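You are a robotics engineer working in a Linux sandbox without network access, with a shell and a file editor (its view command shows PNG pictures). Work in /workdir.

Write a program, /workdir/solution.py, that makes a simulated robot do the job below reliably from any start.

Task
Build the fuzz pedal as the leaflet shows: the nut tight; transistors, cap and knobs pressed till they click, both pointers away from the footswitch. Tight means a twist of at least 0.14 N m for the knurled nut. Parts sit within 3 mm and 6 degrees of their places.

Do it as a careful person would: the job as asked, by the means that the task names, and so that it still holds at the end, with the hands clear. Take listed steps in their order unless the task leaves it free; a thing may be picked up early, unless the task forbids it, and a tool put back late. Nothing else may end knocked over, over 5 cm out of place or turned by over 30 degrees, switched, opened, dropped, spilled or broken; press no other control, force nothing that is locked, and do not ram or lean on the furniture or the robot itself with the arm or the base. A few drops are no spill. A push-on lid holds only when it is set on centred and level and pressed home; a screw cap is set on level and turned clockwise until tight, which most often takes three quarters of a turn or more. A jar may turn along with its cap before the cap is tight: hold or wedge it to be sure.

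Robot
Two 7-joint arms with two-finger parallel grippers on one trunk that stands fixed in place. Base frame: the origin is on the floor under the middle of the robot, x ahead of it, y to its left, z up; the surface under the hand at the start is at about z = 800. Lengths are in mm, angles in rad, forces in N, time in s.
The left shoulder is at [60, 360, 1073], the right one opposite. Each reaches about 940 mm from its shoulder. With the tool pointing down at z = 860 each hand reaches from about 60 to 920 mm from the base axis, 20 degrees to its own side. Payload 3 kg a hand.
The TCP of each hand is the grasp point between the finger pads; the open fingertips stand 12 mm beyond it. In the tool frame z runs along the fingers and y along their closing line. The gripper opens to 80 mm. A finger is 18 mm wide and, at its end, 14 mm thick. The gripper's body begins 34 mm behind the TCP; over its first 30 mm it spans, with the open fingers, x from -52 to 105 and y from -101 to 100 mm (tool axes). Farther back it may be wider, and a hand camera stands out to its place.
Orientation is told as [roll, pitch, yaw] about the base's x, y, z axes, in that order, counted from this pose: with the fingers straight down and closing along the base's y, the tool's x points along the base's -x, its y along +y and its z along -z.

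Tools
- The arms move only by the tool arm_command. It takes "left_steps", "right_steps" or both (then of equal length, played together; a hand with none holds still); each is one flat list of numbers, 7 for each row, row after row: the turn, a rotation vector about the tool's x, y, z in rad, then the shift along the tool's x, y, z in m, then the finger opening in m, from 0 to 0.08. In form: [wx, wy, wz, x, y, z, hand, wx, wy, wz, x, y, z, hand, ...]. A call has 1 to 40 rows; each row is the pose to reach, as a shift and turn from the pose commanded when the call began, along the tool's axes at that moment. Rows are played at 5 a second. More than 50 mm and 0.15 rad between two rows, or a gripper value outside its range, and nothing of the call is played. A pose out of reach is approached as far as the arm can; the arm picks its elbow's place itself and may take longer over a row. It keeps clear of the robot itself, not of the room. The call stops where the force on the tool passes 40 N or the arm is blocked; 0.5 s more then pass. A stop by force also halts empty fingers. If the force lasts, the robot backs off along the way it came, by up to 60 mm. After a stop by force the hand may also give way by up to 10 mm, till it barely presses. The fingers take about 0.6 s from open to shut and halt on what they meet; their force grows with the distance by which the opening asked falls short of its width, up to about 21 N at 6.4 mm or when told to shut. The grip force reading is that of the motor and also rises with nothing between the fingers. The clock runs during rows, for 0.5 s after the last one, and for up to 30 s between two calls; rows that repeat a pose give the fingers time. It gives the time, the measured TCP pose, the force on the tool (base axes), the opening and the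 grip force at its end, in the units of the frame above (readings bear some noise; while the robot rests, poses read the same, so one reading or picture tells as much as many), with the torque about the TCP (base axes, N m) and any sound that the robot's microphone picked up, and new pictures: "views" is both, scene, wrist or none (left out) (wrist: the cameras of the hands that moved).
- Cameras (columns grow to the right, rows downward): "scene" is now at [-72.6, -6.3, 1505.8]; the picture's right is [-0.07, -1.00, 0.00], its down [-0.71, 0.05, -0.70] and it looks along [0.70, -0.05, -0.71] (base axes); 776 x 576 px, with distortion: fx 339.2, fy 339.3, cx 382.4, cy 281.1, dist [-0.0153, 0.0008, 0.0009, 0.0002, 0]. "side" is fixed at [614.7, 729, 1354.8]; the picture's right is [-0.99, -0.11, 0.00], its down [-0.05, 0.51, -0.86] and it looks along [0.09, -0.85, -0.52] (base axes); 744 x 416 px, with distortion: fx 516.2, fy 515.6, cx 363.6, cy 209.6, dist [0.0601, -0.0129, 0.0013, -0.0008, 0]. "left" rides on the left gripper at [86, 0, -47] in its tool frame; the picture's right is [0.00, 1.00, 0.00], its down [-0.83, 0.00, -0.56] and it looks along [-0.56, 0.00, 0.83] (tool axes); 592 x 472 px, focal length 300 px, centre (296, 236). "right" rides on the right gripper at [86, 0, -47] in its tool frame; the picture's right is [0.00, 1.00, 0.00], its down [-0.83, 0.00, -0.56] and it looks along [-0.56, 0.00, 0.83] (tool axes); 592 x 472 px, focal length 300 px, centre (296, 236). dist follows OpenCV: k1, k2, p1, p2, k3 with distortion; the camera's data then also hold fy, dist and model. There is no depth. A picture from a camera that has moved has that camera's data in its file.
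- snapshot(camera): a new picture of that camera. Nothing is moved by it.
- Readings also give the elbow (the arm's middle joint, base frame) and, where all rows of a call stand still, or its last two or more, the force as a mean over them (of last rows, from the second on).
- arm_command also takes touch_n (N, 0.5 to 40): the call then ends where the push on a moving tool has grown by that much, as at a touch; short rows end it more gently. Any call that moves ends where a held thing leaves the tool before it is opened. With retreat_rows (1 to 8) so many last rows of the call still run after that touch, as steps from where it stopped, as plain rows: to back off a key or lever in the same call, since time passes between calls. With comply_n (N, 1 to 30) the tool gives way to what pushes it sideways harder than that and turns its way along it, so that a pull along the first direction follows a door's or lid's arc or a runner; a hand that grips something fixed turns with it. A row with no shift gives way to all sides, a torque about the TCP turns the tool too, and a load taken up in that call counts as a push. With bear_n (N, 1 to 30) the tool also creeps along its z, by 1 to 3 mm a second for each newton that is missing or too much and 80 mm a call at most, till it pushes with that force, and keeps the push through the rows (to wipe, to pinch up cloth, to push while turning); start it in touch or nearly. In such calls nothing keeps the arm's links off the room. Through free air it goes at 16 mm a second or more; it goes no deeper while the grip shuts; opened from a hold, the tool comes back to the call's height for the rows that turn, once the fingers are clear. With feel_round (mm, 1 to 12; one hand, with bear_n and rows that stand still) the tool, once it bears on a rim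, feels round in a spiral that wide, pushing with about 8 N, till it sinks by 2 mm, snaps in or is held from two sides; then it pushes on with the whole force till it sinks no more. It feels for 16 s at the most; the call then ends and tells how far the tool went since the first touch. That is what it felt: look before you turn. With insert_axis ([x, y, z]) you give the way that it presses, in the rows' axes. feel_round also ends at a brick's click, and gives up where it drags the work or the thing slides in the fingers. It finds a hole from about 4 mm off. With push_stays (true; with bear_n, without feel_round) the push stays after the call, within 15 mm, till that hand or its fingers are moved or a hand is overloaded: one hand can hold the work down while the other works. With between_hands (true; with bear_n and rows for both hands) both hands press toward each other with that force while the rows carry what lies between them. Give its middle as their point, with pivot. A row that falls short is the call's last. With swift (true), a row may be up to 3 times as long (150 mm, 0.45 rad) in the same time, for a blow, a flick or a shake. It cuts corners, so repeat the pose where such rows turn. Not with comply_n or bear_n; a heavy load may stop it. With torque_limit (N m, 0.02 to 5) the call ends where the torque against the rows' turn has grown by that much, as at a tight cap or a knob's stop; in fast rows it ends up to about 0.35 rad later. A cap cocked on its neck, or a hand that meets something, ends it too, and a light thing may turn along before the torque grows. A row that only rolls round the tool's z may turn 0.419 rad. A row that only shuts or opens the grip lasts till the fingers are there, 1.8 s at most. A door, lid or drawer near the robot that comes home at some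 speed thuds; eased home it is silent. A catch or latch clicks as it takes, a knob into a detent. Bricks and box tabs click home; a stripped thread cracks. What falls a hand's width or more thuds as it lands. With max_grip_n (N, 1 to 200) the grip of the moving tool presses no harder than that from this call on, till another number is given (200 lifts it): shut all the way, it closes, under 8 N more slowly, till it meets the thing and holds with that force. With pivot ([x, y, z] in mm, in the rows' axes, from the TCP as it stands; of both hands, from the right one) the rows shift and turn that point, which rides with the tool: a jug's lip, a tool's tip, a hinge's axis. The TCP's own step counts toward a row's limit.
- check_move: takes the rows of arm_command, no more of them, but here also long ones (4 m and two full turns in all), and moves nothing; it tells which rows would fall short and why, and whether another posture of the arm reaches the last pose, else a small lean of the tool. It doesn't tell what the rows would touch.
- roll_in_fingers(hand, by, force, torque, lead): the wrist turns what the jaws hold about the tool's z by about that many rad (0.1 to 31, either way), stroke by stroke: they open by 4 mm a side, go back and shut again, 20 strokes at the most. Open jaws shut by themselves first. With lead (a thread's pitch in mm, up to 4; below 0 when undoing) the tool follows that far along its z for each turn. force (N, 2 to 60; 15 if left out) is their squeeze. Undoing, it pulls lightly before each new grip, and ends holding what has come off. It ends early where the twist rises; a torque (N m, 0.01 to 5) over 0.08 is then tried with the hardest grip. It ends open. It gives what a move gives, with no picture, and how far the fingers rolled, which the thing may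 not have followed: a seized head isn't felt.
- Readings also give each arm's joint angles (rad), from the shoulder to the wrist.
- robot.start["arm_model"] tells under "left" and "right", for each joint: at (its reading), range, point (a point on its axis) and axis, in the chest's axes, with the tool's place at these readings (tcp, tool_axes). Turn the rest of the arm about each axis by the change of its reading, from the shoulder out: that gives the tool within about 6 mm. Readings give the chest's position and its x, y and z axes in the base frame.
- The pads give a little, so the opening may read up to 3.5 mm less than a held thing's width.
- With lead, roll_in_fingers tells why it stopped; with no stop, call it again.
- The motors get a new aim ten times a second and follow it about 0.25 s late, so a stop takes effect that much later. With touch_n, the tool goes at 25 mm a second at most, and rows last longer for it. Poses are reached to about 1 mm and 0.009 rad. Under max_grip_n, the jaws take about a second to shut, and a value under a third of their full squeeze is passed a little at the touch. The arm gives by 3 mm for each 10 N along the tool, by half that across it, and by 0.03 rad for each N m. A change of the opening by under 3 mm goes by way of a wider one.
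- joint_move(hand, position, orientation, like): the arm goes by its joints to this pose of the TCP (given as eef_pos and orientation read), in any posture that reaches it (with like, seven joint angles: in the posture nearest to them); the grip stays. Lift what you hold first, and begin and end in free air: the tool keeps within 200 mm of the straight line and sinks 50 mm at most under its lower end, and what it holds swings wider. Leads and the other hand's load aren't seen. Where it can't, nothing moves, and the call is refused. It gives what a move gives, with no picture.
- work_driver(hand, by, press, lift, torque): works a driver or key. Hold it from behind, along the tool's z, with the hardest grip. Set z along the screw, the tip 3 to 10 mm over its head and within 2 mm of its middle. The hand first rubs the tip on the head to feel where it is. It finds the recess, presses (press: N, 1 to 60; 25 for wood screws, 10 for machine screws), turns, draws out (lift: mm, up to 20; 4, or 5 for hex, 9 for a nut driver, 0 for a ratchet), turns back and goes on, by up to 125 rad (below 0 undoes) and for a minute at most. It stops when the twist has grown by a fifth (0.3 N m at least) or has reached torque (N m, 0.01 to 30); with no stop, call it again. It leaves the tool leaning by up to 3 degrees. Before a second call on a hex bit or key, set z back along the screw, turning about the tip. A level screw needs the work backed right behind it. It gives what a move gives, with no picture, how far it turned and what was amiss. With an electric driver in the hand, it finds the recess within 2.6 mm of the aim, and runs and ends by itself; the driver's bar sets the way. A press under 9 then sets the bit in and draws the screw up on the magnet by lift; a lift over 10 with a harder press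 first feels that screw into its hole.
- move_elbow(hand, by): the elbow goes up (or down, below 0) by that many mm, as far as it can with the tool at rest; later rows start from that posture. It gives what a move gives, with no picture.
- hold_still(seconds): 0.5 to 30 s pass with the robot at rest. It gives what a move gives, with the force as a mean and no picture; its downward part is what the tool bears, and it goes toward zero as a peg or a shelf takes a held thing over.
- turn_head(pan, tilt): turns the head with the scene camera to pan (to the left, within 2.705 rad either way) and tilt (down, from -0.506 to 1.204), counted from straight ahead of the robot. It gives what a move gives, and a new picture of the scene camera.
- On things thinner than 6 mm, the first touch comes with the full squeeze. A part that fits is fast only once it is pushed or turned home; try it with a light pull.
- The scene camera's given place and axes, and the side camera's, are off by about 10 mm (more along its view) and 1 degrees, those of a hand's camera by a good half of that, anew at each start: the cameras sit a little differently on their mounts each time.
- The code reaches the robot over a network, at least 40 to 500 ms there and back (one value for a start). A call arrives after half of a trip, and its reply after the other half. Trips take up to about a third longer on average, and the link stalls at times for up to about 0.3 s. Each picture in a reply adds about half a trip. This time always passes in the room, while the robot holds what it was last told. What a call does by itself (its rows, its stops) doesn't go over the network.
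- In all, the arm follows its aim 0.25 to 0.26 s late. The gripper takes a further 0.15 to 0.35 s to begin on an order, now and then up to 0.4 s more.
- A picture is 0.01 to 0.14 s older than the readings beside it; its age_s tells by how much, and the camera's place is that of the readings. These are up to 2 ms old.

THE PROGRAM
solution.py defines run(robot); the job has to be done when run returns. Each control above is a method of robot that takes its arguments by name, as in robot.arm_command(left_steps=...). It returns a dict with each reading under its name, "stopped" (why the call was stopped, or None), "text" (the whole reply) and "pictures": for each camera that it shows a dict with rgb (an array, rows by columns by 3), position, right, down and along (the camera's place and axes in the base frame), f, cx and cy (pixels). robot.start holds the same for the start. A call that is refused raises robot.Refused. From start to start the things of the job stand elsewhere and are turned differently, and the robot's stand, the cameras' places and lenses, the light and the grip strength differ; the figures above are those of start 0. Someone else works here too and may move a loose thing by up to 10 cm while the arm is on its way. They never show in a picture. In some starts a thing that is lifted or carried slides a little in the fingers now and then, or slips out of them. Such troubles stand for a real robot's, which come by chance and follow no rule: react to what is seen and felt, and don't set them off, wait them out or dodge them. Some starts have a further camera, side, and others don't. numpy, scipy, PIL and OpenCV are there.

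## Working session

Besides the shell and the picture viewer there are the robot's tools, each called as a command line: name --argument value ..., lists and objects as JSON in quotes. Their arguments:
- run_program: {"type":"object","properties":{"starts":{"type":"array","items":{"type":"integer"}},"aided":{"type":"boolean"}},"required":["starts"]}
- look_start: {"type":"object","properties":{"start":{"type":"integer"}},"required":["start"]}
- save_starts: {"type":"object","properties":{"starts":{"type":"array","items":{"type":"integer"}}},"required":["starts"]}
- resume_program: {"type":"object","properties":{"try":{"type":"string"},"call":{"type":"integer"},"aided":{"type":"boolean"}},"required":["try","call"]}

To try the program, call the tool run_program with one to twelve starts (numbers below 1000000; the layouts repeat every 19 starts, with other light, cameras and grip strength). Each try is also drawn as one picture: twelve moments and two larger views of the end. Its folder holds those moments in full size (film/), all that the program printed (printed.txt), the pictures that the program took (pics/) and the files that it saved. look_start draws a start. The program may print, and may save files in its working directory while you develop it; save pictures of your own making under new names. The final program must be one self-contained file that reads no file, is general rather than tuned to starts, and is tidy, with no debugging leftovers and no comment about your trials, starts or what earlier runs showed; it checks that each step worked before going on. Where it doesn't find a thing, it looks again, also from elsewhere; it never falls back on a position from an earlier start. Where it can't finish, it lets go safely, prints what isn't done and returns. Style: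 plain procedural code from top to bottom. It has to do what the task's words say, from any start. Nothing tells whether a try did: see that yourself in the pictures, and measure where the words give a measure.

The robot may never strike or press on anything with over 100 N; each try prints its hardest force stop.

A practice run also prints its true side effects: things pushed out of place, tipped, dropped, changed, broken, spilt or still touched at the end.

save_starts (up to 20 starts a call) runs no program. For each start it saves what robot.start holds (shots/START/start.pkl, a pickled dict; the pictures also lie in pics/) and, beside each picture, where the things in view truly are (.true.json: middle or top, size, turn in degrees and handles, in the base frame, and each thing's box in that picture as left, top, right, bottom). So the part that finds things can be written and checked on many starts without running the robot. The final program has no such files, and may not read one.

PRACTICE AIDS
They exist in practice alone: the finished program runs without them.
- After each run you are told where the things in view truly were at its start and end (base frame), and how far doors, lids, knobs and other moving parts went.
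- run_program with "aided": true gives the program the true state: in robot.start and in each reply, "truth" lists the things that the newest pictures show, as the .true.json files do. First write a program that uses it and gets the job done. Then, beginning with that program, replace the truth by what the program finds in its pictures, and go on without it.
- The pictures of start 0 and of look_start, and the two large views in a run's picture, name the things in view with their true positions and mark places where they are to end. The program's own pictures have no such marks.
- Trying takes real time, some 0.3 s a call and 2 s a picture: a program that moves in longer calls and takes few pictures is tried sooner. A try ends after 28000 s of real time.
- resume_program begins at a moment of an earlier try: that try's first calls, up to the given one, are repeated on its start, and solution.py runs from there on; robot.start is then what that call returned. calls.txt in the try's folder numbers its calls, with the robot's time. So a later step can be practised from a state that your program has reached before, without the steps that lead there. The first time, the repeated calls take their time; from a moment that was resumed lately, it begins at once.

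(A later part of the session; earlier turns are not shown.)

run_program --starts '[228,230,231,233,234,236,238,239,242,243,244,246]' --aided false

```text
start 228: the program ran to its end; ended at 1418 s after 763 calls; force stops 1, the hardest at 40 N; side effects: none; picture: runs/039_start228/film.png
truly, at the start (base frame, mm): fuzz circuit board middle [660.0, -100.0, 840.0], turned -90.0 degrees; nine volt battery middle [777.0, -156.0, 816.0], turned -78.0 degrees; pedal cover middle [615.0, 105.0, 829.0], turned -90.0 degrees; germanium transistor middle [556.0, -246.0, 820.0], turned 81.0 degrees; germanium transistor middle [509.0, 32.0, 808.0], turned 86.0 degrees; knurled nut middle [730.0, 124.0, 805.0], turned 60.0 degrees; footswitch cap middle [491.0, 107.0, 806.0], turned 46.0 degrees; pointer knob middle [729.0, 248.0, 808.0], turned -48.0 degrees; pointer knob middle [753.0, 76.0, 808.0], turned -98.0 degrees; pedal base middle [615.0, 0.0, 846.0], turned -90.0 degrees; fuzz pedal leaflet middle [615.0, -485.0, 933.0], turned -90.0 degrees; pedal work board middle [615.0, 0.0, 810.0], turned -90.0 degrees; jack plug middle [768.0, -260.0, 807.0], turned -90.0 degrees; jack plug middle [768.0, -300.0, 807.0], turned -90.0 degrees; jack plug middle [776.0, -133.0, 807.0], turned -74.0 degrees; jack plug middle [765.0, -95.0, 807.0], turned -74.0 degrees
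truly, at the end (base frame, mm): fuzz circuit board middle [647.0, 0.0, 846.0], turned -89.0 degrees; nine volt battery middle [586.0, -2.0, 828.0], turned -89.0 degrees; pedal cover middle [615.0, 0.0, 837.0], turned -89.0 degrees; germanium transistor middle [631.0, 14.0, 838.0], turned -113.0 degrees; germanium transistor middle [631.0, -14.0, 838.0], turned 129.0 degrees; knurled nut middle [554.0, -1.0, 859.0], turned 54.0 degrees; footswitch cap middle [554.0, -1.0, 878.0], turned 143.0 degrees; pointer knob middle [668.0, 15.0, 864.0], turned -89.0 degrees; pointer knob middle [669.0, -14.0, 864.0], turned -89.0 degrees; fuzz pedal leaflet middle [615.0, -485.0, 933.0], turned -90.0 degrees
truly, parts that move: cable tester out socket turns from 0 (shut) to 30 (open) degrees: 0 at the start, 0 to 0 on the way, 0 at the end; cable tester test button slides from 0 (shut) to 3 (open) mm: -0 at the start, -0 to -0 on the way, -0 at the end; cable tester in socket turns from 0 (shut) to 30 (open) degrees: 0 at the start, 0 to 0 on the way, 0 at the end
The pedal is built.

start 230: the program ran to its end; ended at 2603 s after 885 calls; force stops 0; side effects: none; picture: runs/039_start230/film.png
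truly, at the start (base frame, mm): fuzz circuit board middle [809.0, -150.0, 840.0], turned -90.0 degrees; nine volt battery middle [680.0, -166.0, 820.0], turned -108.0 degrees; pedal cover middle [718.0, 158.0, 829.0], turned -16.0 degrees; germanium transistor middle [942.0, -172.0, 805.0], turned -20.0 degrees; germanium transistor middle [717.0, -107.0, 820.0], turned 179.0 degrees; knurled nut middle [890.0, -56.0, 805.0], turned 175.0 degrees; footswitch cap middle [644.0, -272.0, 806.0], turned 57.0 degrees; pointer knob middle [642.0, -5.0, 808.0], turned -126.0 degrees; pointer knob middle [807.0, 234.0, 808.0], turned 87.0 degrees; pedal base middle [765.0, -50.0, 846.0], turned -90.0 degrees; fuzz pedal leaflet middle [765.0, -535.0, 933.0], turned -90.0 degrees; pedal work board middle [765.0, -50.0, 810.0], turned -90.0 degrees; hook-up wire middle [910.0, 138.0, 802.0], turned -90.0 degrees
truly, at the end (base frame, mm): fuzz circuit board middle [797.0, -50.0, 846.0], turned -90.0 degrees; nine volt battery middle [680.0, -166.0, 820.0], turned -108.0 degrees; pedal cover middle [718.0, 158.0, 829.0], turned -16.0 degrees; germanium transistor middle [942.0, -172.0, 805.0], turned -20.0 degrees; germanium transistor middle [781.0, -37.0, 843.0], turned 105.0 degrees; knurled nut middle [768.0, 37.0, 817.0], turned -176.0 degrees; footswitch cap middle [644.0, -272.0, 806.0], turned 57.0 degrees; pointer knob middle [642.0, -5.0, 808.0], turned -126.0 degrees; pointer knob middle [807.0, 234.0, 808.0], turned 87.0 degrees
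truly, parts that move: cable tester out socket turns from 0 (shut) to 30 (open) degrees: 0 at the start, 0 to 0 on the way, 0 at the end; cable tester test button slides from 0 (shut) to 3 (open) mm: -0 at the start, -0 to -0 on the way, -0 at the end; cable tester in socket turns from 0 (shut) to 30 (open) degrees: 0 at the start, 0 to 0 on the way, 0 at the end; soldering station heat knob turns from 0 (shut) to 120 (open) degrees: 0 at the start, 0 to 0 on the way, 0 at the end
Stopped, as the transistor 2 could not be fitted. Not done: transistor 2, battery, cover, nut, cap, cream knob, blue knob.

start 231: the program ran to its end; ended at 1314 s after 662 calls; force stops 0; side effects: none; picture: runs/039_start231/film.png
truly, at the start (base frame, mm): fuzz circuit board middle [760.0, 0.0, 840.0], turned -90.0 degrees; nine volt battery middle [863.0, -18.0, 814.0], turned -54.0 degrees; pedal cover middle [715.0, 205.0, 829.0], turned -90.0 degrees; germanium transistor middle [667.0, -47.0, 820.0], turned -56.0 degrees; germanium transistor middle [857.0, 124.0, 808.0], turned 90.0 degrees; knurled nut middle [726.0, 400.0, 805.0], turned 57.0 degrees; footswitch cap middle [625.0, -29.0, 818.0], turned 0.0 degrees; pointer knob middle [844.0, 198.0, 808.0], turned 72.0 degrees; pointer knob middle [677.0, 390.0, 808.0], turned -60.0 degrees; fuzz pedal leaflet middle [715.0, -385.0, 933.0], turned -90.0 degrees; pedal base middle [715.0, 100.0, 846.0], turned -90.0 degrees; jack plug middle [864.0, -175.0, 807.0], turned -81.0 degrees; jack plug middle [868.0, -199.0, 807.0], turned -88.0 degrees; jack plug middle [864.0, -51.0, 807.0], turned -127.0 degrees; pedal work board middle [715.0, 100.0, 810.0], turned -90.0 degrees; jack plug middle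 [889.0, -19.0, 807.0], turned -128.0 degrees
truly, at the end (base frame, mm): fuzz circuit board middle [745.0, 98.0, 846.0], turned -88.0 degrees; nine volt battery middle [685.0, 98.0, 828.0], turned -91.0 degrees; pedal cover middle [712.0, 100.0, 837.0], turned -90.0 degrees; germanium transistor middle [729.0, 112.0, 837.0], turned -9.0 degrees; germanium transistor middle [730.0, 84.0, 838.0], turned 161.0 degrees; knurled nut middle [653.0, 99.0, 859.0], turned -161.0 degrees; footswitch cap middle [653.0, 99.0, 878.0], turned 20.0 degrees; pointer knob middle [766.0, 113.0, 864.0], turned -89.0 degrees; pointer knob middle [767.0, 84.0, 864.0], turned -92.0 degrees
truly, parts that move: cable tester test button slides from 0 (shut) to 3 (open) mm: -0 at the start, -0 to -0 on the way, -0 at the end; cable tester in socket turns from 0 (shut) to 30 (open) degrees: 0 at the start, 0 to 0 on the way, 0 at the end; cable tester out socket turns from 0 (shut) to 30 (open) degrees: 0 at the start, 0 to 0 on the way, 0 at the end
The pedal is built.

start 233: the program ran to its end; ended at 2596 s after 953 calls; force stops 0; side effects: fuzz can1 on the floor; picture: runs/039_start233/film.png
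truly, at the start (base frame, mm): fuzz circuit board middle [709.0, -50.0, 840.0], turned -90.0 degrees; nine volt battery middle [835.0, -107.0, 816.0], turned 27.0 degrees; pedal cover middle [569.0, -107.0, 829.0], turned -175.0 degrees; germanium transistor middle [542.0, 164.0, 808.0], turned 89.0 degrees; germanium transistor middle [554.0, 47.0, 808.0], turned -89.0 degrees; knurled nut middle [549.0, 328.0, 805.0], turned 17.0 degrees; footswitch cap middle [684.0, -147.0, 818.0], turned 27.0 degrees; pointer knob middle [783.0, 318.0, 808.0], turned 73.0 degrees; pointer knob middle [726.0, 329.0, 808.0], turned -89.0 degrees; fuzz pedal leaflet middle [665.0, -435.0, 933.0], turned -90.0 degrees; hook-up wire middle [810.0, 238.0, 802.0], turned -90.0 degrees; pedal base middle [665.0, 50.0, 846.0], turned -90.0 degrees; pedal work board middle [665.0, 50.0, 810.0], turned -90.0 degrees; soldering iron middle [915.0, 370.0, 848.0], turned -90.0 degrees; pedal circuit board middle [865.0, 240.0, 810.0], turned -90.0 degrees; cable tester out socket middle [872.0, 120.0, 842.0], turned to 0.0 degrees (shut 0.0, open 30.0)
truly, at the end (base frame, mm): fuzz circuit board middle [696.0, 49.0, 846.0], turned -90.0 degrees; nine volt battery middle [835.0, -107.0, 816.0], turned 27.0 degrees; pedal cover middle [569.0, -107.0, 829.0], turned -175.0 degrees; germanium transistor middle [681.0, 63.0, 841.0], turned 127.0 degrees; germanium transistor middle [138.0, 98.0, 6.0], turned -97.0 degrees; knurled nut middle [549.0, 328.0, 805.0], turned 17.0 degrees; footswitch cap middle [684.0, -147.0, 818.0], turned 27.0 degrees; pointer knob middle [783.0, 318.0, 808.0], turned 73.0 degrees; pointer knob middle [726.0, 329.0, 808.0], turned -89.0 degrees; fuzz pedal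 leaflet middle [665.0, -435.0, 933.0], turned -90.0 degrees
truly, parts that move: cable tester out socket turns from 0 (shut) to 30 (open) degrees: 0 at the start, 0 to 0 on the way, 0 at the end; cable tester test button slides from 0 (shut) to 3 (open) mm: -0 at the start, -0 to -0 on the way, -0 at the end; cable tester in socket turns from 0 (shut) to 30 (open) degrees: 0 at the start, 0 to 0 on the way, 0 at the end; valve tester heater knob turns from 0 (shut) to 120 (open) degrees: 0 at the start, 0 to 0 on the way, 0 at the end; cell tester test button slides from 0 (shut) to 3 (open) mm: -0 at the start, -0 to -0 on the way, -0 at the end
Stopped, as the transistor 2 could not be fitted. Not done: transistor 2, battery, cover, nut, cap, cream knob, blue knob.

start 234: the program ran to its end; ended at 1647 s after 779 calls; force stops 0; side effects: none; picture: runs/039_start234/film.png
truly, at the start (base frame, mm): fuzz circuit board middle [710.0, -150.0, 840.0], turned -90.0 degrees; nine volt battery middle [631.0, -230.0, 820.0], turned -91.0 degrees; pedal cover middle [665.0, 55.0, 829.0], turned -90.0 degrees; germanium transistor middle [619.0, -103.0, 820.0], turned -170.0 degrees; germanium transistor middle [550.0, -172.0, 808.0], turned -40.0 degrees; knurled nut middle [793.0, 67.0, 805.0], turned -48.0 degrees; footswitch cap middle [572.0, -258.0, 818.0], turned -173.0 degrees; pointer knob middle [795.0, 117.0, 810.0], turned -100.0 degrees; pointer knob middle [778.0, -4.0, 813.0], turned -134.0 degrees; pedal base middle [665.0, -50.0, 846.0], turned -90.0 degrees; pedal work board middle [665.0, -50.0, 810.0], turned -90.0 degrees; fuzz pedal leaflet middle [665.0, -535.0, 933.0], turned -90.0 degrees; hook-up wire middle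 [810.0, 138.0, 802.0], turned -89.0 degrees; cable tester out socket middle [872.0, 20.0, 841.0], turned to 0.0 degrees (shut 0.0, open 30.0); cable tester test button middle [862.0, -30.0, 842.0], slid to -0.0 (shut 0.0, open 3.0); pedal circuit board middle [865.0, 140.0, 810.0], turned -90.0 degrees
truly, at the end (base frame, mm): fuzz circuit board middle [698.0, -50.0, 846.0], turned -89.0 degrees; nine volt battery middle [638.0, -50.0, 828.0], turned -91.0 degrees; pedal cover middle [666.0, -49.0, 837.0], turned -90.0 degrees; germanium transistor middle [682.0, -36.0, 837.0], turned 146.0 degrees; germanium transistor middle [682.0, -64.0, 837.0], turned 106.0 degrees; knurled nut middle [605.0, -49.0, 859.0], turned -55.0 degrees; footswitch cap middle [605.0, -49.0, 878.0], turned -166.0 degrees; pointer knob middle [719.0, -35.0, 864.0], turned -90.0 degrees; pointer knob middle [719.0, -64.0, 864.0], turned -88.0 degrees; fuzz pedal leaflet middle [665.0, -535.0, 933.0], turned -90.0 degrees
truly, parts that move: cable tester out socket turns from 0 (shut) to 30 (open) degrees: 0 at the start, 0 to 0 on the way, 0 at the end; cable tester test button slides from 0 (shut) to 3 (open) mm: -0 at the start, -0 to -0 on the way, -0 at the end; cable tester in socket turns from 0 (shut) to 30 (open) degrees: 0 at the start, 0 to 0 on the way, 0 at the end
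The pedal is built.

start 236: the program ran to its end; ended at 1691 s after 799 calls; force stops 0; side effects: none; picture: runs/039_start236/film.png
truly, at the start (base frame, mm): fuzz circuit board middle [759.0, -200.0, 840.0], turned -90.0 degrees; nine volt battery middle [632.0, 115.0, 820.0], turned -85.0 degrees; pedal cover middle [780.0, 113.0, 829.0], turned -96.0 degrees; germanium transistor middle [616.0, -277.0, 820.0], turned -138.0 degrees; germanium transistor middle [788.0, -265.0, 820.0], turned -32.0 degrees; knurled nut middle [845.0, -100.0, 805.0], turned -139.0 degrees; footswitch cap middle [716.0, -273.0, 818.0], turned 162.0 degrees; pointer knob middle [604.0, 174.0, 808.0], turned -69.0 degrees; pointer knob middle [857.0, 47.0, 808.0], turned -158.0 degrees; pedal base middle [715.0, -100.0, 846.0], turned -90.0 degrees; pedal work board middle [715.0, -100.0, 810.0], turned -90.0 degrees; hook-up wire middle [860.0, 88.0, 802.0], turned -90.0 degrees; fuzz pedal leaflet middle [715.0, -585.0, 933.0], turned -90.0 degrees; pedal circuit board middle [915.0, 90.0, 810.0], turned -90.0 degrees
truly, at the end (base frame, mm): fuzz circuit board middle [748.0, -98.0, 847.0], turned -87.0 degrees; nine volt battery middle [686.0, -100.0, 828.0], turned -89.0 degrees; pedal cover middle [716.0, -98.0, 837.0], turned -88.0 degrees; germanium transistor middle [733.0, -113.0, 838.0], turned 5.0 degrees; germanium transistor middle [732.0, -85.0, 837.0], turned -50.0 degrees; knurled nut middle [655.0, -101.0, 859.0], turned 92.0 degrees; footswitch cap middle [655.0, -101.0, 878.0], turned -80.0 degrees; pointer knob middle [768.0, -81.0, 865.0], turned -87.0 degrees; pointer knob middle [770.0, -110.0, 866.0], turned -89.0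 degrees
truly, parts that move: cable tester out socket turns from 0 (shut) to 30 (open) degrees: 0 at the start, 0 to 0 on the way, 0 at the end; cable tester test button slides from 0 (shut) to 3 (open) mm: -0 at the start, -0 to -0 on the way, -0 at the end; cable tester in socket turns from 0 (shut) to 30 (open) degrees: 0 at the start, 0 to 0 on the way, 0 at the end
The pedal is built.

start 238: the program ran to its end; ended at 1359 s after 671 calls; force stops 0; side effects: none; picture: runs/039_start238/film.png
truly, at the start (base frame, mm): fuzz circuit board middle [760.0, -200.0, 840.0], turned -90.0 degrees; nine volt battery middle [610.0, -282.0, 819.0], turned 170.0 degrees; pedal cover middle [673.0, 80.0, 829.0], turned -83.0 degrees; germanium transistor middle [835.0, -179.0, 808.0], turned -71.0 degrees; germanium transistor middle [730.0, -311.0, 820.0], turned -176.0 degrees; knurled nut middle [850.0, -72.0, 805.0], turned -73.0 degrees; footswitch cap middle [592.0, -177.0, 806.0], turned -160.0 degrees; pointer knob middle [828.0, 39.0, 814.0], turned 44.0 degrees; pointer knob middle [783.0, 157.0, 820.0], turned 53.0 degrees; pedal base middle [715.0, -100.0, 846.0], turned -90.0 degrees; fuzz pedal leaflet middle [715.0, -585.0, 933.0], turned -90.0 degrees; hook-up wire middle [860.0, 88.0, 802.0], turned -90.0 degrees; pedal work board middle [715.0, -100.0, 810.0], turned -90.0 degrees; soldering iron middle [964.0, 220.0, 848.0], turned -90.0 degrees; pedal circuit board middle [915.0, 90.0, 810.0], turned -90.0 degrees; cable tester out socket middle [922.0, -30.0, 841.0], turned to 0.0 degrees (shut 0.0, open 30.0)
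truly, at the end (base frame, mm): fuzz circuit board middle [748.0, -97.0, 846.0], turned -88.0 degrees; pedal cover middle [715.0, -97.0, 837.0], turned -88.0 degrees; germanium transistor middle [733.0, -112.0, 838.0], turned 164.0 degrees; germanium transistor middle [732.0, -84.0, 837.0], turned -156.0 degrees; knurled nut middle [656.0, -99.0, 859.0], turned 0.0 degrees; footswitch cap middle [656.0, -99.0, 878.0], turned -79.0 degrees; pointer knob middle [768.0, -81.0, 865.0], turned -88.0 degrees; pointer knob middle [770.0, -110.0, 866.0], turned -86.0 degrees
truly, parts that move: cable tester out socket turns from 0 (shut) to 30 (open) degrees: 0 at the start, 0 to 0 on the way, 0 at the end; cable tester test button slides from 0 (shut) to 3 (open) mm: -0 at the start, -0 to -0 on the way, -0 at the end; cable tester in socket turns from 0 (shut) to 30 (open) degrees: 0 at the start, 0 to 0 on the way, 0 at the end
The pedal is built.

start 239: the program ran to its end; ended at 1863 s after 821 calls; force stops 0; side effects: none; picture: runs/039_start239/film.png
truly, at the start (base frame, mm): fuzz circuit board middle [659.0, -150.0, 840.0], turned -90.0 degrees; nine volt battery middle [588.0, -279.0, 820.0], turned 163.0 degrees; pedal cover middle [574.0, 53.0, 829.0], turned 110.0 degrees; germanium transistor middle [495.0, -92.0, 808.0], turned 33.0 degrees; germanium transistor middle [759.0, 21.0, 808.0], turned 75.0 degrees; knurled nut middle [579.0, -136.0, 817.0], turned 166.0 degrees; footswitch cap middle [749.0, -130.0, 806.0], turned 164.0 degrees; pointer knob middle [502.0, 183.0, 813.0], turned 162.0 degrees; pointer knob middle [728.0, 198.0, 808.0], turned 63.0 degrees; pedal base middle [615.0, -50.0, 846.0], turned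 -90.0 degrees; hook-up wire middle [760.0, 138.0, 802.0], turned -90.0 degrees; pedal work board middle [615.0, -50.0, 810.0], turned -90.0 degrees; soldering iron middle [865.0, 270.0, 848.0], turned -90.0 degrees; fuzz pedal leaflet middle [615.0, -535.0, 933.0], turned -90.0 degrees; jack plug middle [768.0, -215.0, 807.0], turned -90.0 degrees; pedal circuit board middle [815.0, 140.0, 810.0], turned -90.0 degrees
truly, at the end (base frame, mm): fuzz circuit board middle [648.0, -50.0, 846.0], turned -88.0 degrees; nine volt battery middle [587.0, -49.0, 828.0], turned -91.0 degrees; pedal cover middle [615.0, -49.0, 837.0], turned -89.0 degrees; germanium transistor middle [632.0, -37.0, 837.0], turned -166.0 degrees; germanium transistor middle [632.0, -65.0, 837.0], turned 137.0 degrees; knurled nut middle [555.0, -50.0, 859.0], turned 137.0 degrees; footswitch cap middle [555.0, -50.0, 878.0], turned 49.0 degrees; pointer knob middle [669.0, -35.0, 864.0], turned -88.0 degrees; pointer knob middle [669.0, -64.0, 864.0], turned -87.0 degrees; fuzz pedal leaflet middle [615.0, -535.0, 933.0], turned -90.0 degrees
truly, parts that move: cable tester out socket turns from 0 (shut) to 30 (open) degrees: 0 at the start, 0 to 0 on the way, -0 at the end; cable tester test button slides from 0 (shut) to 3 (open) mm: -0 at the start, -0 to -0 on the way, -0 at the end; cable tester in socket turns from 0 (shut) to 30 (open) degrees: 0 at the start, 0 to 0 on the way, 0 at the end
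The pedal is built.

start 242: the program ran to its end; ended at 1844 s after 900 calls; force stops 0; side effects: none; picture: runs/039_start242/film.png
truly, at the start (base frame, mm): fuzz circuit board middle [759.0, -50.0, 840.0], turned -90.0 degrees; nine volt battery middle [896.0, -50.0, 808.0], turned 81.0 degrees; pedal cover middle [715.0, 155.0, 829.0], turned -90.0 degrees; germanium transistor middle [877.0, -175.0, 806.0], turned 135.0 degrees; germanium transistor middle [591.0, 112.0, 808.0], turned -84.0 degrees; knurled nut middle [763.0, 255.0, 817.0], turned 46.0 degrees; footswitch cap middle [601.0, -116.0, 806.0], turned -40.0 degrees; pointer knob middle [721.0, 333.0, 808.0], turned -56.0 degrees; pointer knob middle [592.0, -29.0, 810.0], turned -72.0 degrees; pedal base middle [715.0, 50.0, 846.0], turned -90.0 degrees; fuzz pedal leaflet middle [715.0, -435.0, 933.0], turned -90.0 degrees; pedal work board middle [715.0, 50.0, 810.0], turned -90.0 degrees; jack plug middle [868.0, -210.0, 807.0], turned -90.0 degrees; hook-up wire middle [860.0, 238.0, 802.0], turned -90.0 degrees; jack plug middle [868.0, -250.0, 807.0], turned -90.0 degrees; jack plug middle [889.0, -119.0, 807.0], turned -102.0 degrees
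truly, at the end (base frame, mm): fuzz circuit board middle [748.0, 49.0, 846.0], turned -88.0 degrees; nine volt battery middle [688.0, 48.0, 828.0], turned -90.0 degrees; pedal cover middle [715.0, 50.0, 837.0], turned -90.0 degrees; germanium transistor middle [732.0, 63.0, 838.0], turned 42.0 degrees; germanium transistor middle [733.0, 35.0, 838.0], turned -2.0 degrees; knurled nut middle [655.0, 49.0, 859.0], turned -26.0 degrees; footswitch cap middle [655.0, 49.0, 878.0], turned -30.0 degrees; pointer knob middle [769.0, 64.0, 864.0], turned -91.0 degrees; pointer knob middle [770.0, 35.0, 864.0], turned -91.0 degrees
truly, parts that move: cable tester test button slides from 0 (shut) to 3 (open) mm: -0 at the start, -0 to -0 on the way, -0 at the end; cable tester out socket turns from 0 (shut) to 30 (open) degrees: 0 at the start, 0 to 0 on the way, 0 at the end; cable tester in socket turns from 0 (shut) to 30 (open) degrees: 0 at the start, 0 to 0 on the way, 0 at the end
The pedal is built.

start 243: the program ran to its end; ended at 1866 s after 1002 calls; force stops 0; side effects: none; picture: runs/039_start243/film.png
truly, at the start (base frame, mm): fuzz circuit board middle [759.0, -50.0, 840.0], turned -90.0 degrees; nine volt battery middle [919.0, -82.0, 816.0], turned 68.0 degrees; pedal cover middle [814.0, 205.0, 829.0], turned -7.0 degrees; germanium transistor middle [682.0, -181.0, 820.0], turned 168.0 degrees; germanium transistor middle [730.0, -182.0, 820.0], turned 125.0 degrees; knurled nut middle [706.0, 234.0, 817.0], turned -171.0 degrees; footswitch cap middle [605.0, 48.0, 812.0], turned 122.0 degrees; pointer knob middle [720.0, 281.0, 820.0], turned -1.0 degrees; pointer knob middle [830.0, 14.0, 810.0], turned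 99.0 degrees; fuzz pedal leaflet middle [715.0, -435.0, 933.0], turned -90.0 degrees; pedal base middle [715.0, 50.0, 846.0], turned -90.0 degrees; pedal work board middle [715.0, 50.0, 810.0], turned -90.0 degrees; pedal circuit board middle [915.0, 240.0, 810.0], turned -90.0 degrees; cable tester out socket middle [922.0, 120.0, 841.0], turned to 0.0 degrees (shut 0.0, open 30.0); soldering iron middle [965.0, 370.0, 848.0], turned -90.0 degrees; cable tester test button middle [912.0, 70.0, 842.0], slid to -0.0 (shut 0.0, open 3.0)
truly, at the end (base frame, mm): fuzz circuit board middle [744.0, 48.0, 846.0], turned -90.0 degrees; nine volt battery middle [683.0, 49.0, 828.0], turned -92.0 degrees; pedal cover middle [712.0, 51.0, 837.0], turned -91.0 degrees; germanium transistor middle [728.0, 35.0, 838.0], turned 154.0 degrees; germanium transistor middle [728.0, 63.0, 837.0], turned -43.0 degrees; knurled nut middle [651.0, 51.0, 859.0], turned -145.0 degrees; footswitch cap middle [651.0, 51.0, 878.0], turned -138.0 degrees; pointer knob middle [765.0, 63.0, 864.0], turned -91.0 degrees; pointer knob middle [765.0, 34.0, 865.0], turned -90.0 degrees
truly, parts that move: cable tester out socket turns from 0 (shut) to 30 (open) degrees: 0 at the start, 0 to 0 on the way, 0 at the end; cable tester test button slides from 0 (shut) to 3 (open) mm: -0 at the start, -0 to -0 on the way, -0 at the end; cable tester in socket turns from 0 (shut) to 30 (open) degrees: 0 at the start, 0 to 0 on the way, 0 at the end
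The pedal is built.

start 244: the program ran to its end; ended at 1522 s after 675 calls; force stops 0; side effects: none; picture: runs/039_start244/film.png
truly, at the start (base frame, mm): fuzz circuit board middle [759.0, -150.0, 840.0], turned -90.0 degrees; nine volt battery middle [657.0, -284.0, 820.0], turned 136.0 degrees; pedal cover middle [755.0, 59.0, 829.0], turned 93.0 degrees; germanium transistor middle [825.0, -271.0, 808.0], turned -30.0 degrees; germanium transistor middle [762.0, 6.0, 820.0], turned -50.0 degrees; knurled nut middle [798.0, 266.0, 805.0], turned -144.0 degrees; footswitch cap middle [593.0, -11.0, 806.0], turned 90.0 degrees; pointer knob middle [645.0, 184.0, 820.0], turned 37.0 degrees; pointer knob middle [780.0, 132.0, 820.0], turned 120.0 degrees; pedal base middle [715.0, -50.0, 846.0], turned -90.0 degrees; pedal work board middle [715.0, -50.0, 810.0], turned -90.0 degrees; jack plug middle [868.0, -215.0, 807.0], turned -90.0 degrees; jack plug middle [868.0, -175.0, 807.0], turned -90.0 degrees; fuzz pedal leaflet middle [715.0, -535.0, 933.0], turned -90.0 degrees; jack plug middle [868.0, -310.0, 807.0], turned -90.0 degrees; jack plug middle [868.0, -350.0, 807.0], turned -90.0 degrees
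truly, at the end (base frame, mm): fuzz circuit board middle [744.0, -49.0, 846.0], turned -88.0 degrees; nine volt battery middle [684.0, -50.0, 828.0], turned -90.0 degrees; pedal cover middle [712.0, -49.0, 837.0], turned -88.0 degrees; germanium transistor middle [729.0, -64.0, 837.0], turned -35.0 degrees; knurled nut middle [652.0, -50.0, 859.0], turned -172.0 degrees; footswitch cap middle [652.0, -50.0, 878.0], turned 58.0 degrees; pointer knob middle [765.0, -34.0, 864.0], turned -86.0 degrees; pointer knob middle [766.0, -63.0, 864.0], turned -87.0 degrees
truly, parts that move: cable tester out socket turns from 0 (shut) to 30 (open) degrees: 0 at the start, 0 to 0 on the way, 0 at the end; cable tester test button slides from 0 (shut) to 3 (open) mm: -0 at the start, -0 to -0 on the way, -0 at the end; cable tester in socket turns from 0 (shut) to 30 (open) degrees: 0 at the start, 0 to 0 on the way, 0 at the end; soldering station heat knob turns from 0 (shut) to 120 (open) degrees: 0 at the start, 0 to 0 on the way, 0 at the end
The pedal is built.

start 246: the program ran to its end; ended at 1618 s after 727 calls; force stops 0; side effects: none; picture: runs/039_start246/film.png
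truly, at the start (base frame, mm): fuzz circuit board middle [809.0, -100.0, 840.0], turned -90.0 degrees; nine volt battery middle [725.0, 110.0, 820.0], turned 75.0 degrees; pedal cover middle [811.0, 149.0, 829.0], turned 178.0 degrees; germanium transistor middle [761.0, -57.0, 820.0], turned -100.0 degrees; germanium transistor middle [769.0, -250.0, 820.0], turned -179.0 degrees; knurled nut middle [897.0, 233.0, 805.0], turned -30.0 degrees; footswitch cap middle [888.0, -4.0, 806.0], turned -105.0 degrees; pointer knob middle [712.0, 190.0, 820.0], turned 55.0 degrees; pointer knob middle [653.0, 54.0, 814.0], turned -178.0 degrees; pedal base middle [765.0, 0.0, 846.0], turned -90.0 degrees; pedal work board middle [765.0, 0.0, 810.0], turned -90.0 degrees; fuzz pedal leaflet middle [765.0, -485.0, 933.0], turned -90.0 degrees; hook-up wire middle [910.0, 188.0, 802.0], turned -90.0 degrees
truly, at the end (base frame, mm): fuzz circuit board middle [797.0, 2.0, 846.0], turned -86.0 degrees; nine volt battery middle [737.0, -1.0, 828.0], turned -87.0 degrees; pedal cover middle [764.0, 1.0, 837.0], turned -86.0 degrees; germanium transistor middle [780.0, 15.0, 837.0], turned 179.0 degrees; germanium transistor middle [783.0, -13.0, 837.0], turned 180.0 degrees; knurled nut middle [705.0, -3.0, 859.0], turned 61.0 degrees; footswitch cap middle [705.0, -3.0, 878.0], turned -77.0 degrees; pointer knob middle [817.0, 18.0, 864.0], turned -85.0 degrees; pointer knob middle [819.0, -11.0, 864.0], turned -85.0 degrees
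truly, parts that move: cable tester test button slides from 0 (shut) to 3 (open) mm: -0 at the start, -0 to -0 on the way, -0 at the end; cable tester out socket turns from 0 (shut) to 30 (open) degrees: 0 at the start, 0 to 0 on the way, 0 at the end; cable tester in socket turns from 0 (shut) to 30 (open) degrees: 0 at the start, 0 to 0 on the way, 0 at the end
The pedal is built.
```

```bash
cd /workdir && W=150 dev/A 039_start230 039_start233
```

```text
== 039_start230
217 ASIDE nut 6.139886987134061
230 over nut [ 0.18 0.03 -69.89] 0.55
253 locate nut [902.6 -65.5 809.9] tilt 85 yaw -123.2 [ 0.25 0.12 -157.58] off [12.6 -9.8 5. ]
295 ASIDE nut 6.485488865054694
322 set down nut [ 2.92 87.14 0.53 -0.31] 1.1 4
530 locate transistor 2 [ 941.9 -171.7 805.4] tilt 95 yaw 166.4 [ 0.42 0.75 100.71] off [-0.3 0.7 1.1]
572 locate transistor 2 [811.9 -77.8 823.8] tilt 51 yaw -58.8 [ 0.34 0.76 85.4 ] off [ -0.7 -3.7 -29.3]
615 locate transistor 2 [ 941.8 -171.9 805.4] tilt 95 yaw 165.7 [ 0.45 0.71 100.5 ] off [ 1.5 -0.3 -0. ]
615 locate transistor 2 [ 951.2 -310.6 805.4] tilt 95 yaw -112.5 [0 0] off [0. 0. 0.]
748 locate transistor 2 [640.4 -0.7 816.7] tilt 32 yaw -14.3 [ 0.28 0.82 76.64] off [ 0.1 -5.5 9.8]
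748 locate transistor 2 [ 951.1 -349.8 807.2] tilt 89 yaw 87.0 [0 0] off [0. 0. 0.]
794 locate transistor 2 [981. 107.8 810. ] tilt 43 yaw 137.3 [ 0.48 0.39 30.61] off [ 2.5 -5.4 -3.9]
794 NO PLAN transistor 2 50.0
794 plan transistor 2 False
794 SHOVE transistor 2 left 261.2 [994. 131. 823.] [ 0.72 -0.15 -0.67] [-44. -33. 0.]
794 STEP fit_part transistor 2 1
976 locate transistor 2 [ 938.7 -239.3 810.5] tilt 95 yaw -102.6 [0.37 0.41 6.88] off [-1.1 2.8 2.5]
976 locate transistor 2 [ 894.6 -313.5 805.4] tilt 95 yaw -118.8 [0 0] off [0. 0. 0.]
976 locate transistor 2 [ 895.7 -352.9 805.4] tilt 95 yaw 88.6 [0 0] off [0. 0. 0.]
976 STEP fit_part transistor 2 2
1055 locate transistor 2 [ 986. -203.3 806.9] tilt 91 yaw 84.0 [ 0.57 0.15 -2.12] off [-0.7 0.2 1.5]
1085 locate transistor 2 [ 982.9 -243.4 805.4] tilt 95 yaw 115.9 [ 0.48 0.1 -42.61] off [ 0.6 0.3 -0. ]
1165 survey ['transistor 2']
1165 STEP fit_part transistor 2 3
1360 locate transistor 2 [984.3 172.1 813.6] tilt 11 yaw 27.7 [ 0.47 0.14 -34.14] off [-0.8 1. 2. ]
1401 locate transistor 2 [984.2 108.4 806.1] tilt 45 yaw -164.8 [ 0.54 0.24 11.77] off [ 6.6 -0.9 -7.8]
1457 locate transistor 2 [ 941.8 -171.7 805.4] tilt 95 yaw 172.7 [ 0.42 0.74 97.76] off [ 1. -0.5 0. ]
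1457 STEP fit_part transistor 2 4
1604 locate transistor 2 [ 931.2 -199.6 808.4] tilt 33 yaw 28.0 [ 0.35 0.54 32.35] off [-12.8 3.1 0.3]
1656 locate transistor 2 [639.4 -8.2 814.8] tilt 35 yaw 61.0 [ 0. 0. -inf] off [6.6 1.4 6.3]
1656 locate transistor 2 [ 951.8 -310.9 805.4] tilt 95 yaw -138.2 [0 0] off [0. 0. 0.]
1656 STEP fit_part transistor 2 5
1748 locate transistor 2 [ 986.2 -203.5 806.9] tilt 91 yaw 90.6 [ 0.57 0.14 -5.97] off [-0.1 -0.3 0.2]
1843 survey ['transistor 2']
1843 STEP fit_part transistor 2 6
2034 locate transistor 2 [816.8 -27.4 831.7] tilt 0 yaw -35.3 [ 0.33 0.76 64.38] off [ 3.5 -5.7 8.5]
2034 STEP fit_part transistor 2 7
2117 locate transistor 2 [788. -40.2 838.6] tilt 139 yaw 0.5 [ 0.36 0.36 -7.8 ] off [-5.5 8. 3.5]
2148 locate transistor 2 [788. -40.5 834.5] tilt 48 yaw 126.2 [ 0.33 0.36 -15.86] off [-5.4 7.7 -0.6]
2244 survey ['transistor 2']
2244 STEP fit_part transistor 2 8
2427 locate transistor 2 [640.5 -0.1 817.9] tilt 0 yaw -107.8 [ 0.28 0.8 82.53] off [-2.7 -6.1 8.7]
2427 STEP fit_part transistor 2 9
2563 locate transistor 2 [ 909.1 -315.5 808.2] tilt 59 yaw 28.2 [0 0] off [0. 0. 0.]
2563 locate transistor 2 [ 910.1 -349.7 805.3] tilt 120 yaw -135.0 [0 0] off [0. 0. 0.]
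2603 END the transistor 2 could not be fitted set()
== 039_start233
444 heard: thud, thud
444 DROP transistor 2 [683. 37. 913.] 0.2
444 travel left stopped in row 8 (left hand): the held thing left the tool; the commanded pose is now the 54.9 [677. 31. 871.] [677. 32. 926.] [ 0.3 0
444 STEP fit_part transistor 2 1
532 grip right 9.2 0.4 0.0
535 STEP fit_part transistor 2 2
611 grip right 9.2 0.0 16.9
614 STEP fit_part transistor 2 3
692 inspect transistor 2 [-0.8 2.5 -5.9] [ 11.9 6. -14.4] [ 0.53 0.6 95.08] False
692 STEP fit_part transistor 2 4
760 locate transistor 2 [716.4 68.3 840.4] tilt 147 yaw -163.5 [ 0.57 0.75 80.4 ] off [-5.5 2.6 0.9]
778 plan transistor 2 ('left', 'rest', 9.3, 15.0, 27, 20)
801 grip left 15.0 5.9 40.9
804 set down transistor 2 [-49.5 83.73 0.76 0.57] 1.2 119
813 travel left None 5.6 [620. 140. 859.] [620. 142. 864.] [ 0.39 0.61 -0.17 1.74 0.61 1.21 0.65] [0.25 0.61 0. 1.75 0.52 1.17 0.7 ]
817 STEP fit_part transistor 2 5
834 locate transistor 2 [611.5 136.3 822.5] tilt 50 yaw -101.8 [ 0.55 0.73 139.51] off [ -1.9 0.3 -32.4]
856 inspect transistor 1 [ 1. -8.2 -6.6] [-30.5 10. 33.2] [ 0.16 0.77 41.54] False
856 STEP fit_part board 1
875 locate board [695.9 39.7 836.1] tilt 87 yaw 180.0 [ 0.37 0.5 58.7 ] off [ -1.7 -13. -10. ]
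1013 STEP fit_part transistor 1 1
1035 locate transistor 1 [681. 62.6 840.1] tilt 0 yaw 3.2 [ 0.71 0.67 161.06] off [-1.9 -0.1 5.8]
1054 STEP fit_part transistor 2 6
1071 locate transistor 2 [615.9 138.2 820. ] tilt 142 yaw -136.2 [ 0.12 0. -149.56] off [ 4.4 1.9 -2.6]
1131 locate transistor 2 [653.6 74.9 821.4] tilt 0 yaw 0.3 [ 0.45 0.82 122.87] off [ 1.1 6.3 -4.7]
1176 locate transistor 2 [613.7 66.4 825.3] tilt 26 yaw -165.9 [ 0.41 0.84 118.13] off [ 11.8 9.2 -33. ]
1220 locate transistor 2 [675.7 67.4 837.4] tilt 146 yaw 117.4 [ 0.42 0.46 21.42] off [ 6.6 7.6 -6.8]
1352 locate transistor 2 [882.3 -80.5 804.7] tilt 74 yaw -173.7 [ 0.45 0.43 30.91] off [-0.5 0.3 0.8]
1413 locate transistor 2 [880. 205.4 811.2] tilt 95 yaw -109.4 [ 0.43 0.13 -47.91] off [-0.5 0.1 0.5]
1472 locate transistor 2 [868.4 -42.5 805.4] tilt 95 yaw -120.2 [0.39 0.38 3.15] off [ 0.8 -0.1 -0. ]
1472 STEP fit_part transistor 2 7
1539 locate transistor 2 [652.8 30.5 825.1] tilt 40 yaw 151.6 [ 0.45 0.73 104.42] off [-2.7 -3.2 2.6]
1578 locate transistor 2 [610.9 67.2 823.3] tilt 52 yaw -151.8 [ 0.35 0.89 124.44] off [ 3.9 11.4 -37.4]
1622 locate transistor 2 [652.8 30.5 825. ] tilt 38 yaw 142.5 [ 0.46 0.72 105.66] off [-2.7 -3.2 2.5]
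1760 locate transistor 2 [ 854. -210. 806.6] tilt 38 yaw 8.5 [ 0.54 0.36 40.34] off [-3.7 0.4 2.5]
1828 NO PLAN transistor 2 50.0
1828 plan transistor 2 False
1828 SHOVE transistor 2 right 322.4 [ 878. -233. 817.] [ 0.17 -0.61 -0.77] [-21. -9. 0.]
1828 STEP fit_part transistor 2 8
1910 locate transistor 2 [611.2 33.5 824.6] tilt 95 yaw -10.5 [ 0.39 0.75 101.12] off [-5.8 -5.1 0. ]
1949 locate transistor 2 [612.3 33.1 824.6] tilt 95 yaw 162.7 [ 0.37 0.75 88.15] off [-4.7 -5.6 -0. ]
1991 locate transistor 2 [612.4 33.2 824.6] tilt 95 yaw 86.0 [ 0.38 0.75 94.16] off [-4.7 -5.4 0. ]
2127 locate transistor 2 [ 809.3 -209.7 811.9] tilt 53 yaw 119.2 [0.44 0.34 9. ] off [-4. 4.1 6.5]
2187 locate transistor 2 [730.7 74.3 819.4] tilt 28 yaw 64.7 [ 0.43 0.9 109.97] off [-1. -0.1 -0.6]
2244 locate transistor 2 [877.1 -81.7 805.6] tilt 86 yaw 87.3 [ 0.46 0.42 33.56] off [-0.3 -0.1 0.2]
2244 STEP fit_part transistor 2 9
2322 locate transistor 2 [592. 68.5 820.2] tilt 0 yaw 22.3 [ 0.29 0.79 75.63] off [-0.9 -6.2 -0.4]
2486 locate transistor 2 [ 578. -227.7 806.6] tilt 35 yaw -144.8 [ 0.4 0.9 137.74] off [4.2 1.9 2.7]
2539 locate transistor 2 [711.3 76.4 822.1] tilt 21 yaw 82.1 [ 0.41 0.9 131.99] off [2.9 2.2 2.4]
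2584 locate transistor 2 [576.8 442.1 805.4] tilt 95 yaw -45.7 [ 0.21 0.03 -136.4 ] off [-0.4 1.1 -9.7]
2595 END the transistor 2 could not be fitted set()
```

```bash
cd /workdir && ls -la --time-style=full-iso runs/039_start*/log.txt | awk '{print $7,$9}' && for s in runs/039_*; do grep real $s/log.txt | tail -1; done; cat src/60_find.py
```

```text
08:18:49.791338858 runs/039_start228/log.txt
09:25:35.572199378 runs/039_start230/log.txt
08:17:18.911335726 runs/039_start231/log.txt
09:00:48.427425661 runs/039_start233/log.txt
08:24:17.739350160 runs/039_start234/log.txt
08:29:09.055360200 runs/039_start236/log.txt
08:17:16.007335626 runs/039_start238/log.txt
08:24:40.031350929 runs/039_start239/log.txt
08:36:12.951374810 runs/039_start242/log.txt
08:29:35.491361112 runs/039_start243/log.txt
08:19:00.143339215 runs/039_start244/log.txt
08:25:14.991352134 runs/039_start246/log.txt
1409    dump 49 inspect real 3225
2563    dump 61 locate real 7155
1302    dump 47 inspect real 3090
2584    dump 69 locate real 5704
1638    dump 54 inspect real 3553
1670    dump 61 inspect real 3800
1351    dump 48 inspect real 3094
1851    dump 57 inspect real 3489
1832    dump 62 inspect real 4181
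1855    dump 72 inspect real 3789
1513    dump 45 inspect real 3153
1608    dump 52 inspect real 3608


# ---------------------------------------------------------------- finding the parts

LYING = 1.665


def ground_under(points):
    local = np.abs(apply(inverse(state['parts']['mat']), points))
    return np.where((local[..., 0] < 100) & (local[..., 1] < 260), MAT_Z, TABLE_Z)


def colour_spots(name, views, centre, extent, count, taken=()):
    """The places (and turns) round the centre where the pictures show a lone patch of the part's colour and size,
    outside the parts that are named as taken."""
    model = shape_of(name)
    commonest = max(sorted(set(model['colours'])), key=list(model['colours']).count)
    colours = {'mat': ['teal'], 'battery': ['black', 'yellow', 'cream']}.get(name, [commonest])
    length, breadth, height = model['size']
    step = float(np.clip(min(length, breadth) / 12, 1.5, 5))
    grid = np.stack(np.meshgrid(*[np.arange(-half, half, step) for half in extent], [0.0], indexing='ij'), -1)[:, :, 0] + centre
    lift = {'mat': 0, 'base': 8, 'board': 10, 'cover': 30}.get(name, 0.6 * height)
    grid[..., 2] = MAT_Z if name == 'mat' else ndimage.median_filter(state['support'][cells(grid)], int(16 / step)) + lift
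    total, seen = np.zeros((2,) + grid.shape[:2], np.float32)
    for view in views:
        pixels = project(view, grid)
        free = (sample(open_pixels(view), pixels)[..., 0] > 250) * (250 / np.linalg.norm(grid - camera(view)[:3, 3], axis=2)) ** 3
        total += free * np.max([likeness(sample(view['rgb'], pixels), view['hand'], colour) for colour in colours], 0)
        seen += free
    yaws = np.arange(0, np.pi, np.pi / 24) if max(length, breadth) > 30 else np.zeros(1)
    half = int((np.hypot(length, breadth) / 2 + 10) / step)
    offsets = np.stack(np.meshgrid(*[np.arange(-half, half + 1) * step] * 2, [0.0], indexing='ij'), -1)[:, :, 0]
    scores = []
    for yaw in yaws:
        local = np.abs(apply(spin(-yaw), offsets))
        if len(yaws) > 1:
            outside, sectors = np.maximum(local[..., 0] - length / 2, local[..., 1] - breadth / 2), [True]
        else:
            outside = np.linalg.norm(local, axis=2) - breadth / 2
            sectors = [np.cos(heading(offsets) - angle) ** 2 > 0.75 for angle in np.arange(6) * np.pi / 6]
        inside, rings = outside < 0, [(outside > 3) & (outside < 10) & sector for sector in sectors]
        scores.append(np.min([cv2.filter2D(total / (seen + 0.3), -1, np.float32(inside / inside.sum() - ring / ring.sum()))
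                              for ring in rings], 0))
    best = np.max(scores, 0) * (state['clutter'][cells(grid)] < TALL_Z)
    for other in taken:
        local = np.abs(apply(inverse(state['parts'][other]), grid) - shape_of(other)['middle'])[..., :2]
        best[(local < shape_of(other)['size'][:2] / 2 + 2).all(2)] = 0
    spots = []
    while len(spots) < count and best.max() > 0.06:
        at = np.unravel_index(np.argmax(best), best.shape)
        spots.append(pose_of(grid[at]) @ spin(yaws[np.argmax(np.array(scores)[:, at[0], at[1]])]))
        best[np.linalg.norm(grid - grid[at], axis=2) < max(0.8 * breadth, 14)] = 0
    return spots


def find_mat(views):
    """Finds the work mat by the blue-green sheet on it, and takes that colour as each camera's reference."""
    for spot in colour_spots('mat', views, np.array([700.0, 0, 0]), (350, 600), 1):
        pose = spot @ spin(np.pi * (spot[0, 0] < 0))
        pose = refine('sheet', pose, views, (12, 8, 5, 3, 2, 1), SLIDING)
        points = apply(pose, box_points((-80, 80), (-240, 240), (0, 0), 12))
        for hand in HANDS:
            colours = np.vstack([sample(view['rgb'], project(view, points))[in_sight(view, points, 'mat')]
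                                 for view in views if view['hand'] == hand])
            state['tint'][hand] = np.median(tones(colours[likeness(colours, hand, 'teal') > 0.3]), 0)
        state['parts']['mat'] = pose


def edge_and_colour_maps(view, name, centre, radius, blur):
    """A patch of the picture as maps of edge direction and of each of the part's colours; blank where it is hidden."""
    eye = camera(view)
    distance = np.linalg.norm(centre - eye[:3, 3])
    aim = unit(centre - eye[:3, 3])
    across = unit(np.cross(eye[:3, 1], aim))
    axes = np.array([across, np.cross(aim, across)])
    steps = np.arange(-radius, radius, 0.6 * blur)
    points = centre + steps[None, :, None] * axes[0] + steps[:, None, None] * axes[1]
    softened = cv2.GaussianBlur(view['rgb'], (0, 0), max(0.3 * blur * view['lens'][0, 0] / distance, 0.3))
    rgb = sample(softened, project(view, points)).astype(np.float32)
    coarse = points[::3, ::3] - eye[:3, 3]
    coarse = eye[:3, 3] + coarse * np.minimum((centre[2] - eye[2, 3]) / coarse[..., 2:], 1)
    shown = cv2.resize(np.float32(in_sight(view, coarse.reshape(-1, 3), name)).reshape(coarse.shape[:2]), rgb.shape[:2])
    dx, dy = cv2.Sobel(rgb, -1, 1, 0, scale=0.25), cv2.Sobel(rgb, -1, 0, 1, scale=0.25)
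    strength = (dx * dx + dy * dy).sum(2) + (4 + 0.12 * rgb.mean(2)) ** 2
    maps = {'edge': np.dstack([(dy * dy - dx * dx).sum(2) / strength, -2 * (dx * dy).sum(2) / strength])}
    maps.update({colour: likeness(rgb, view['hand'], colour)[..., None] - 0.3 for colour in set(shape_of(name)['colours'])})
    maps = {key: cv2.GaussianBlur(np.float32(image * shown[..., None]), (0, 0), 1.0) for key, image in maps.items()}

    def pixels(places):
        rays = places - eye[:3, 3]
        return np.float32((rays @ axes.T * distance / (rays @ aim)[:, None] + radius) / (0.6 * blur))
    return maps, pixels


def search(name, poses, shifts, views, blur):
    """The poses, each moved by the shift that suits the pictures best, the best first."""
    model = shape_of(name)
    centre = middle_of(name, poses).mean(0) + shifts.mean(0)
    radius = np.linalg.norm(model['size']) / 2 + np.linalg.norm(shifts - shifts.mean(0), axis=1).max() + 6
    scores = np.zeros((len(poses), len(shifts)))
    for view in views:
        maps, pixels = edge_and_colour_maps(view, name, centre, radius, blur)
        moves = (pixels(centre + shifts) - pixels(centre[None]))[:, None]
        for score, pose in zip(scores, poses):
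            points, pieces, lengths = outline(model, eye_in(pose, view))
            spots = pixels(apply(pose, points))
            angles = 2 * heading(pixels(apply(pose, points + pieces)) - spots)
            weights = np.float32(np.c_[np.cos(angles), np.sin(angles)] * lengths[:, None])
            score += sample(maps['edge'], spots + moves).reshape(len(shifts), -1) @ weights.ravel()
            points, colours, areas = surface(model, eye_in(pose, view))
            for colour in set(colours):
                these = colours == colour
                found = sample(maps[colour], pixels(apply(pose, points[these])) + moves)[..., 0]
                score += found @ areas[these] / (2 * model['spacing'])
    return (pose_of(shifts[scores.argmax(1)]) @ poses)[np.argsort(-scores.max(1))]


def resting_turns(name, yaw):
    """The ways in which the part may lie."""
    around = np.arange(24) * np.pi / 12
    if name in ('base', 'board', 'cover', 'battery'):
        yaws = around if name == 'battery' else yaw + np.add.outer([0, np.pi], [-0.14, -0.07, 0, 0.07, 0.14]).ravel()
        tilts = ((0, 0), (0.35, 0), (-0.35, 0), (0, 0.35), (0, -0.35), (np.pi / 2, 0), (-np.pi / 2, 0), (np.pi, 0))
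        return (spin(yaws)[:, None] @ pose_of(turn=np.c_[tilts, [0] * 8][:1 if name == 'base' else 8])).reshape(-1, 4, 4)
    tilts = pitch(np.array([0.4, 0.75, np.pi / 2] if name == 'nut' else [0.4, 0.75, 1.65, 2.5]))
    tilted = (spin(around)[:, None] @ tilts).reshape(-1, 4, 4)
    return np.concatenate([spin(around if 'knob' in name else around[:1]), tilted] + [DOWN[None]] * (name != 'nut'))


def grid_of(xs, ys, zs):
    return np.array(list(itertools.product(xs, ys, zs)), float)


def rested(name, pose, tilt, views):
    """The fit of a part that stands level or lies at this tilt: on the ground, if it is near it."""
    model = shape_of(name)
    axis = np.cross(UP, pose[:3, 2])
    turn = pose_of(turn=unit(axis) * (tilt - tilt_of(pose))) @ pose_of(turn=turn_of(pose))
    pose = pose_of(middle_of(name, pose)) @ turn @ pose_of(-model['middle'])
    gap = apply(pose, model['corners'])[:, 2].min() - state['support'][cells(middle_of(name, pose))]
    if abs(gap) < 2:
        return refine(name, raised(pose, -gap), views, spreads=SLIDING)
    return refine(name, pose, views, spreads=LEVEL)


def sunk(name, pose):
    """Whether the part would lie mostly within what is known to be under it."""
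    skin = apply(pose, shape_of(name)['skin'][:, 0])
    return np.median(state['support'][cells(skin)]) > skin[:, 2].mean()


def best_fit(name, poses, views, guesses):
    """Fits the guesses, the first few poses that differ from each other, and the first of each tilt.

    Returns the best fit and its agreement with the pictures."""
    axes = slice(2, 3) if shape_of(name)['size'].max() < 30 else slice(0, 3)
    fits, tilts = [], []
    while len(poses):
        fits.append(refine(name, poses[0], views, WIDE))
        tilts.append(tilt_of(poses[0]))
        poses = poses[np.abs(poses - poses[0])[:, :3, axes].max((1, 2)) > 0.28]
        if len(fits) >= 3:
            poses = poses[np.abs(np.subtract.outer(tilt_of(poses), tilts)).min(1) > 0.5]
    fits += [refine(name, pose, views, WIDE) for pose in guesses]
    marks = [(0, 0, -np.inf) if sunk(name, pose) else agreement(name, pose, views) for pose in fits]
    pose, mark = max(zip(fits, marks), key=lambda fit: fit[1][2])
    for tilt in (0, LYING) if 'transistor' in name else (0,):
        if abs(tilt_of(pose) - tilt) < 0.2:
            resting = rested(name, pose, tilt, views)
            resting_mark = agreement(name, resting, views)
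            if resting_mark[0] > mark[0] - 0.1:
                return resting, resting_mark
    return pose, mark


def fit_at(name, spot, views, *guesses):
    """The part's pose near a spot on the bench or at a guessed pose, and how well the pictures bear it out."""
    model = shape_of(name)
    grounds = np.sort(state['support'][cells(spot[:3, 3] + ring_points(model['size'].max() / 2, 0, 12))])[:-2]
    if name in ('base', 'cover'):
        level = pose_of(np.r_[spot[:2, 3], np.median(grounds)]) @ spin(np.arange(48) * np.pi / 24)
        spot = search(name, level, grid_of(range(-30, 31, 5), range(-30, 31, 5), [0]), views[::2], 5)[0]
    blur = float(np.clip(model['size'].max() / 15, 1.2, 2.5))
    poses = resting_turns(name, heading(spot[:3, 0])) @ pose_of(-model['middle'])
    lowest = apply(poses, model['corners'])[..., 2].min(1)
    poses = pose_of(np.c_[np.tile(spot[:2, 3], (len(poses), 1)), grounds.min() - lowest]) @ poses
    offsets = np.arange(-5, 6) * blur
    lifts = np.arange(0, np.ptp(grounds) + (10 if name in ('board', 'battery') else 4), 2.9)
    return best_fit(name, search(name, poses, grid_of(offsets, offsets, lifts), views[::2], blur), views, guesses)


def true_to_pointer(pose, views):
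    """A knob's pose, turned so that the line on its top runs as the pictures show it."""
    turns = np.arange(-0.4, 0.4, 0.005)
    strip = grid_of(np.linspace(-3.2, 3.2, 17), np.linspace(-2.2, 2.2, 23), [0])
    points = apply(pose @ pose_of((5.2, 0, 16.8)) @ spin(turns), strip)
    sharpness = 0
    for view in views:
        profiles = sample(view['rgb'].astype(np.float32), project(view, points)).reshape(len(turns), 17, 23, 3).mean(1)
        sharpness += np.sum(np.diff(profiles, axis=1) ** 2, (1, 2))
    return pose @ spin(turns[np.argmax(ndimage.gaussian_filter1d(sharpness, 6))])


def best_views(name, centre, views, count=5):
    """The nearest pictures that show the place freely."""
    points = centre + ring_points(shape_of(name)['size'].max() / 2.5, 0, 8)
    costs = [np.linalg.norm(camera(view)[:3, 3] - centre) / (in_sight(view, points, name).mean() ** 2 + 0.01) for view in views]
    return [views[i] for i in np.argsort(costs)[:count]]
```

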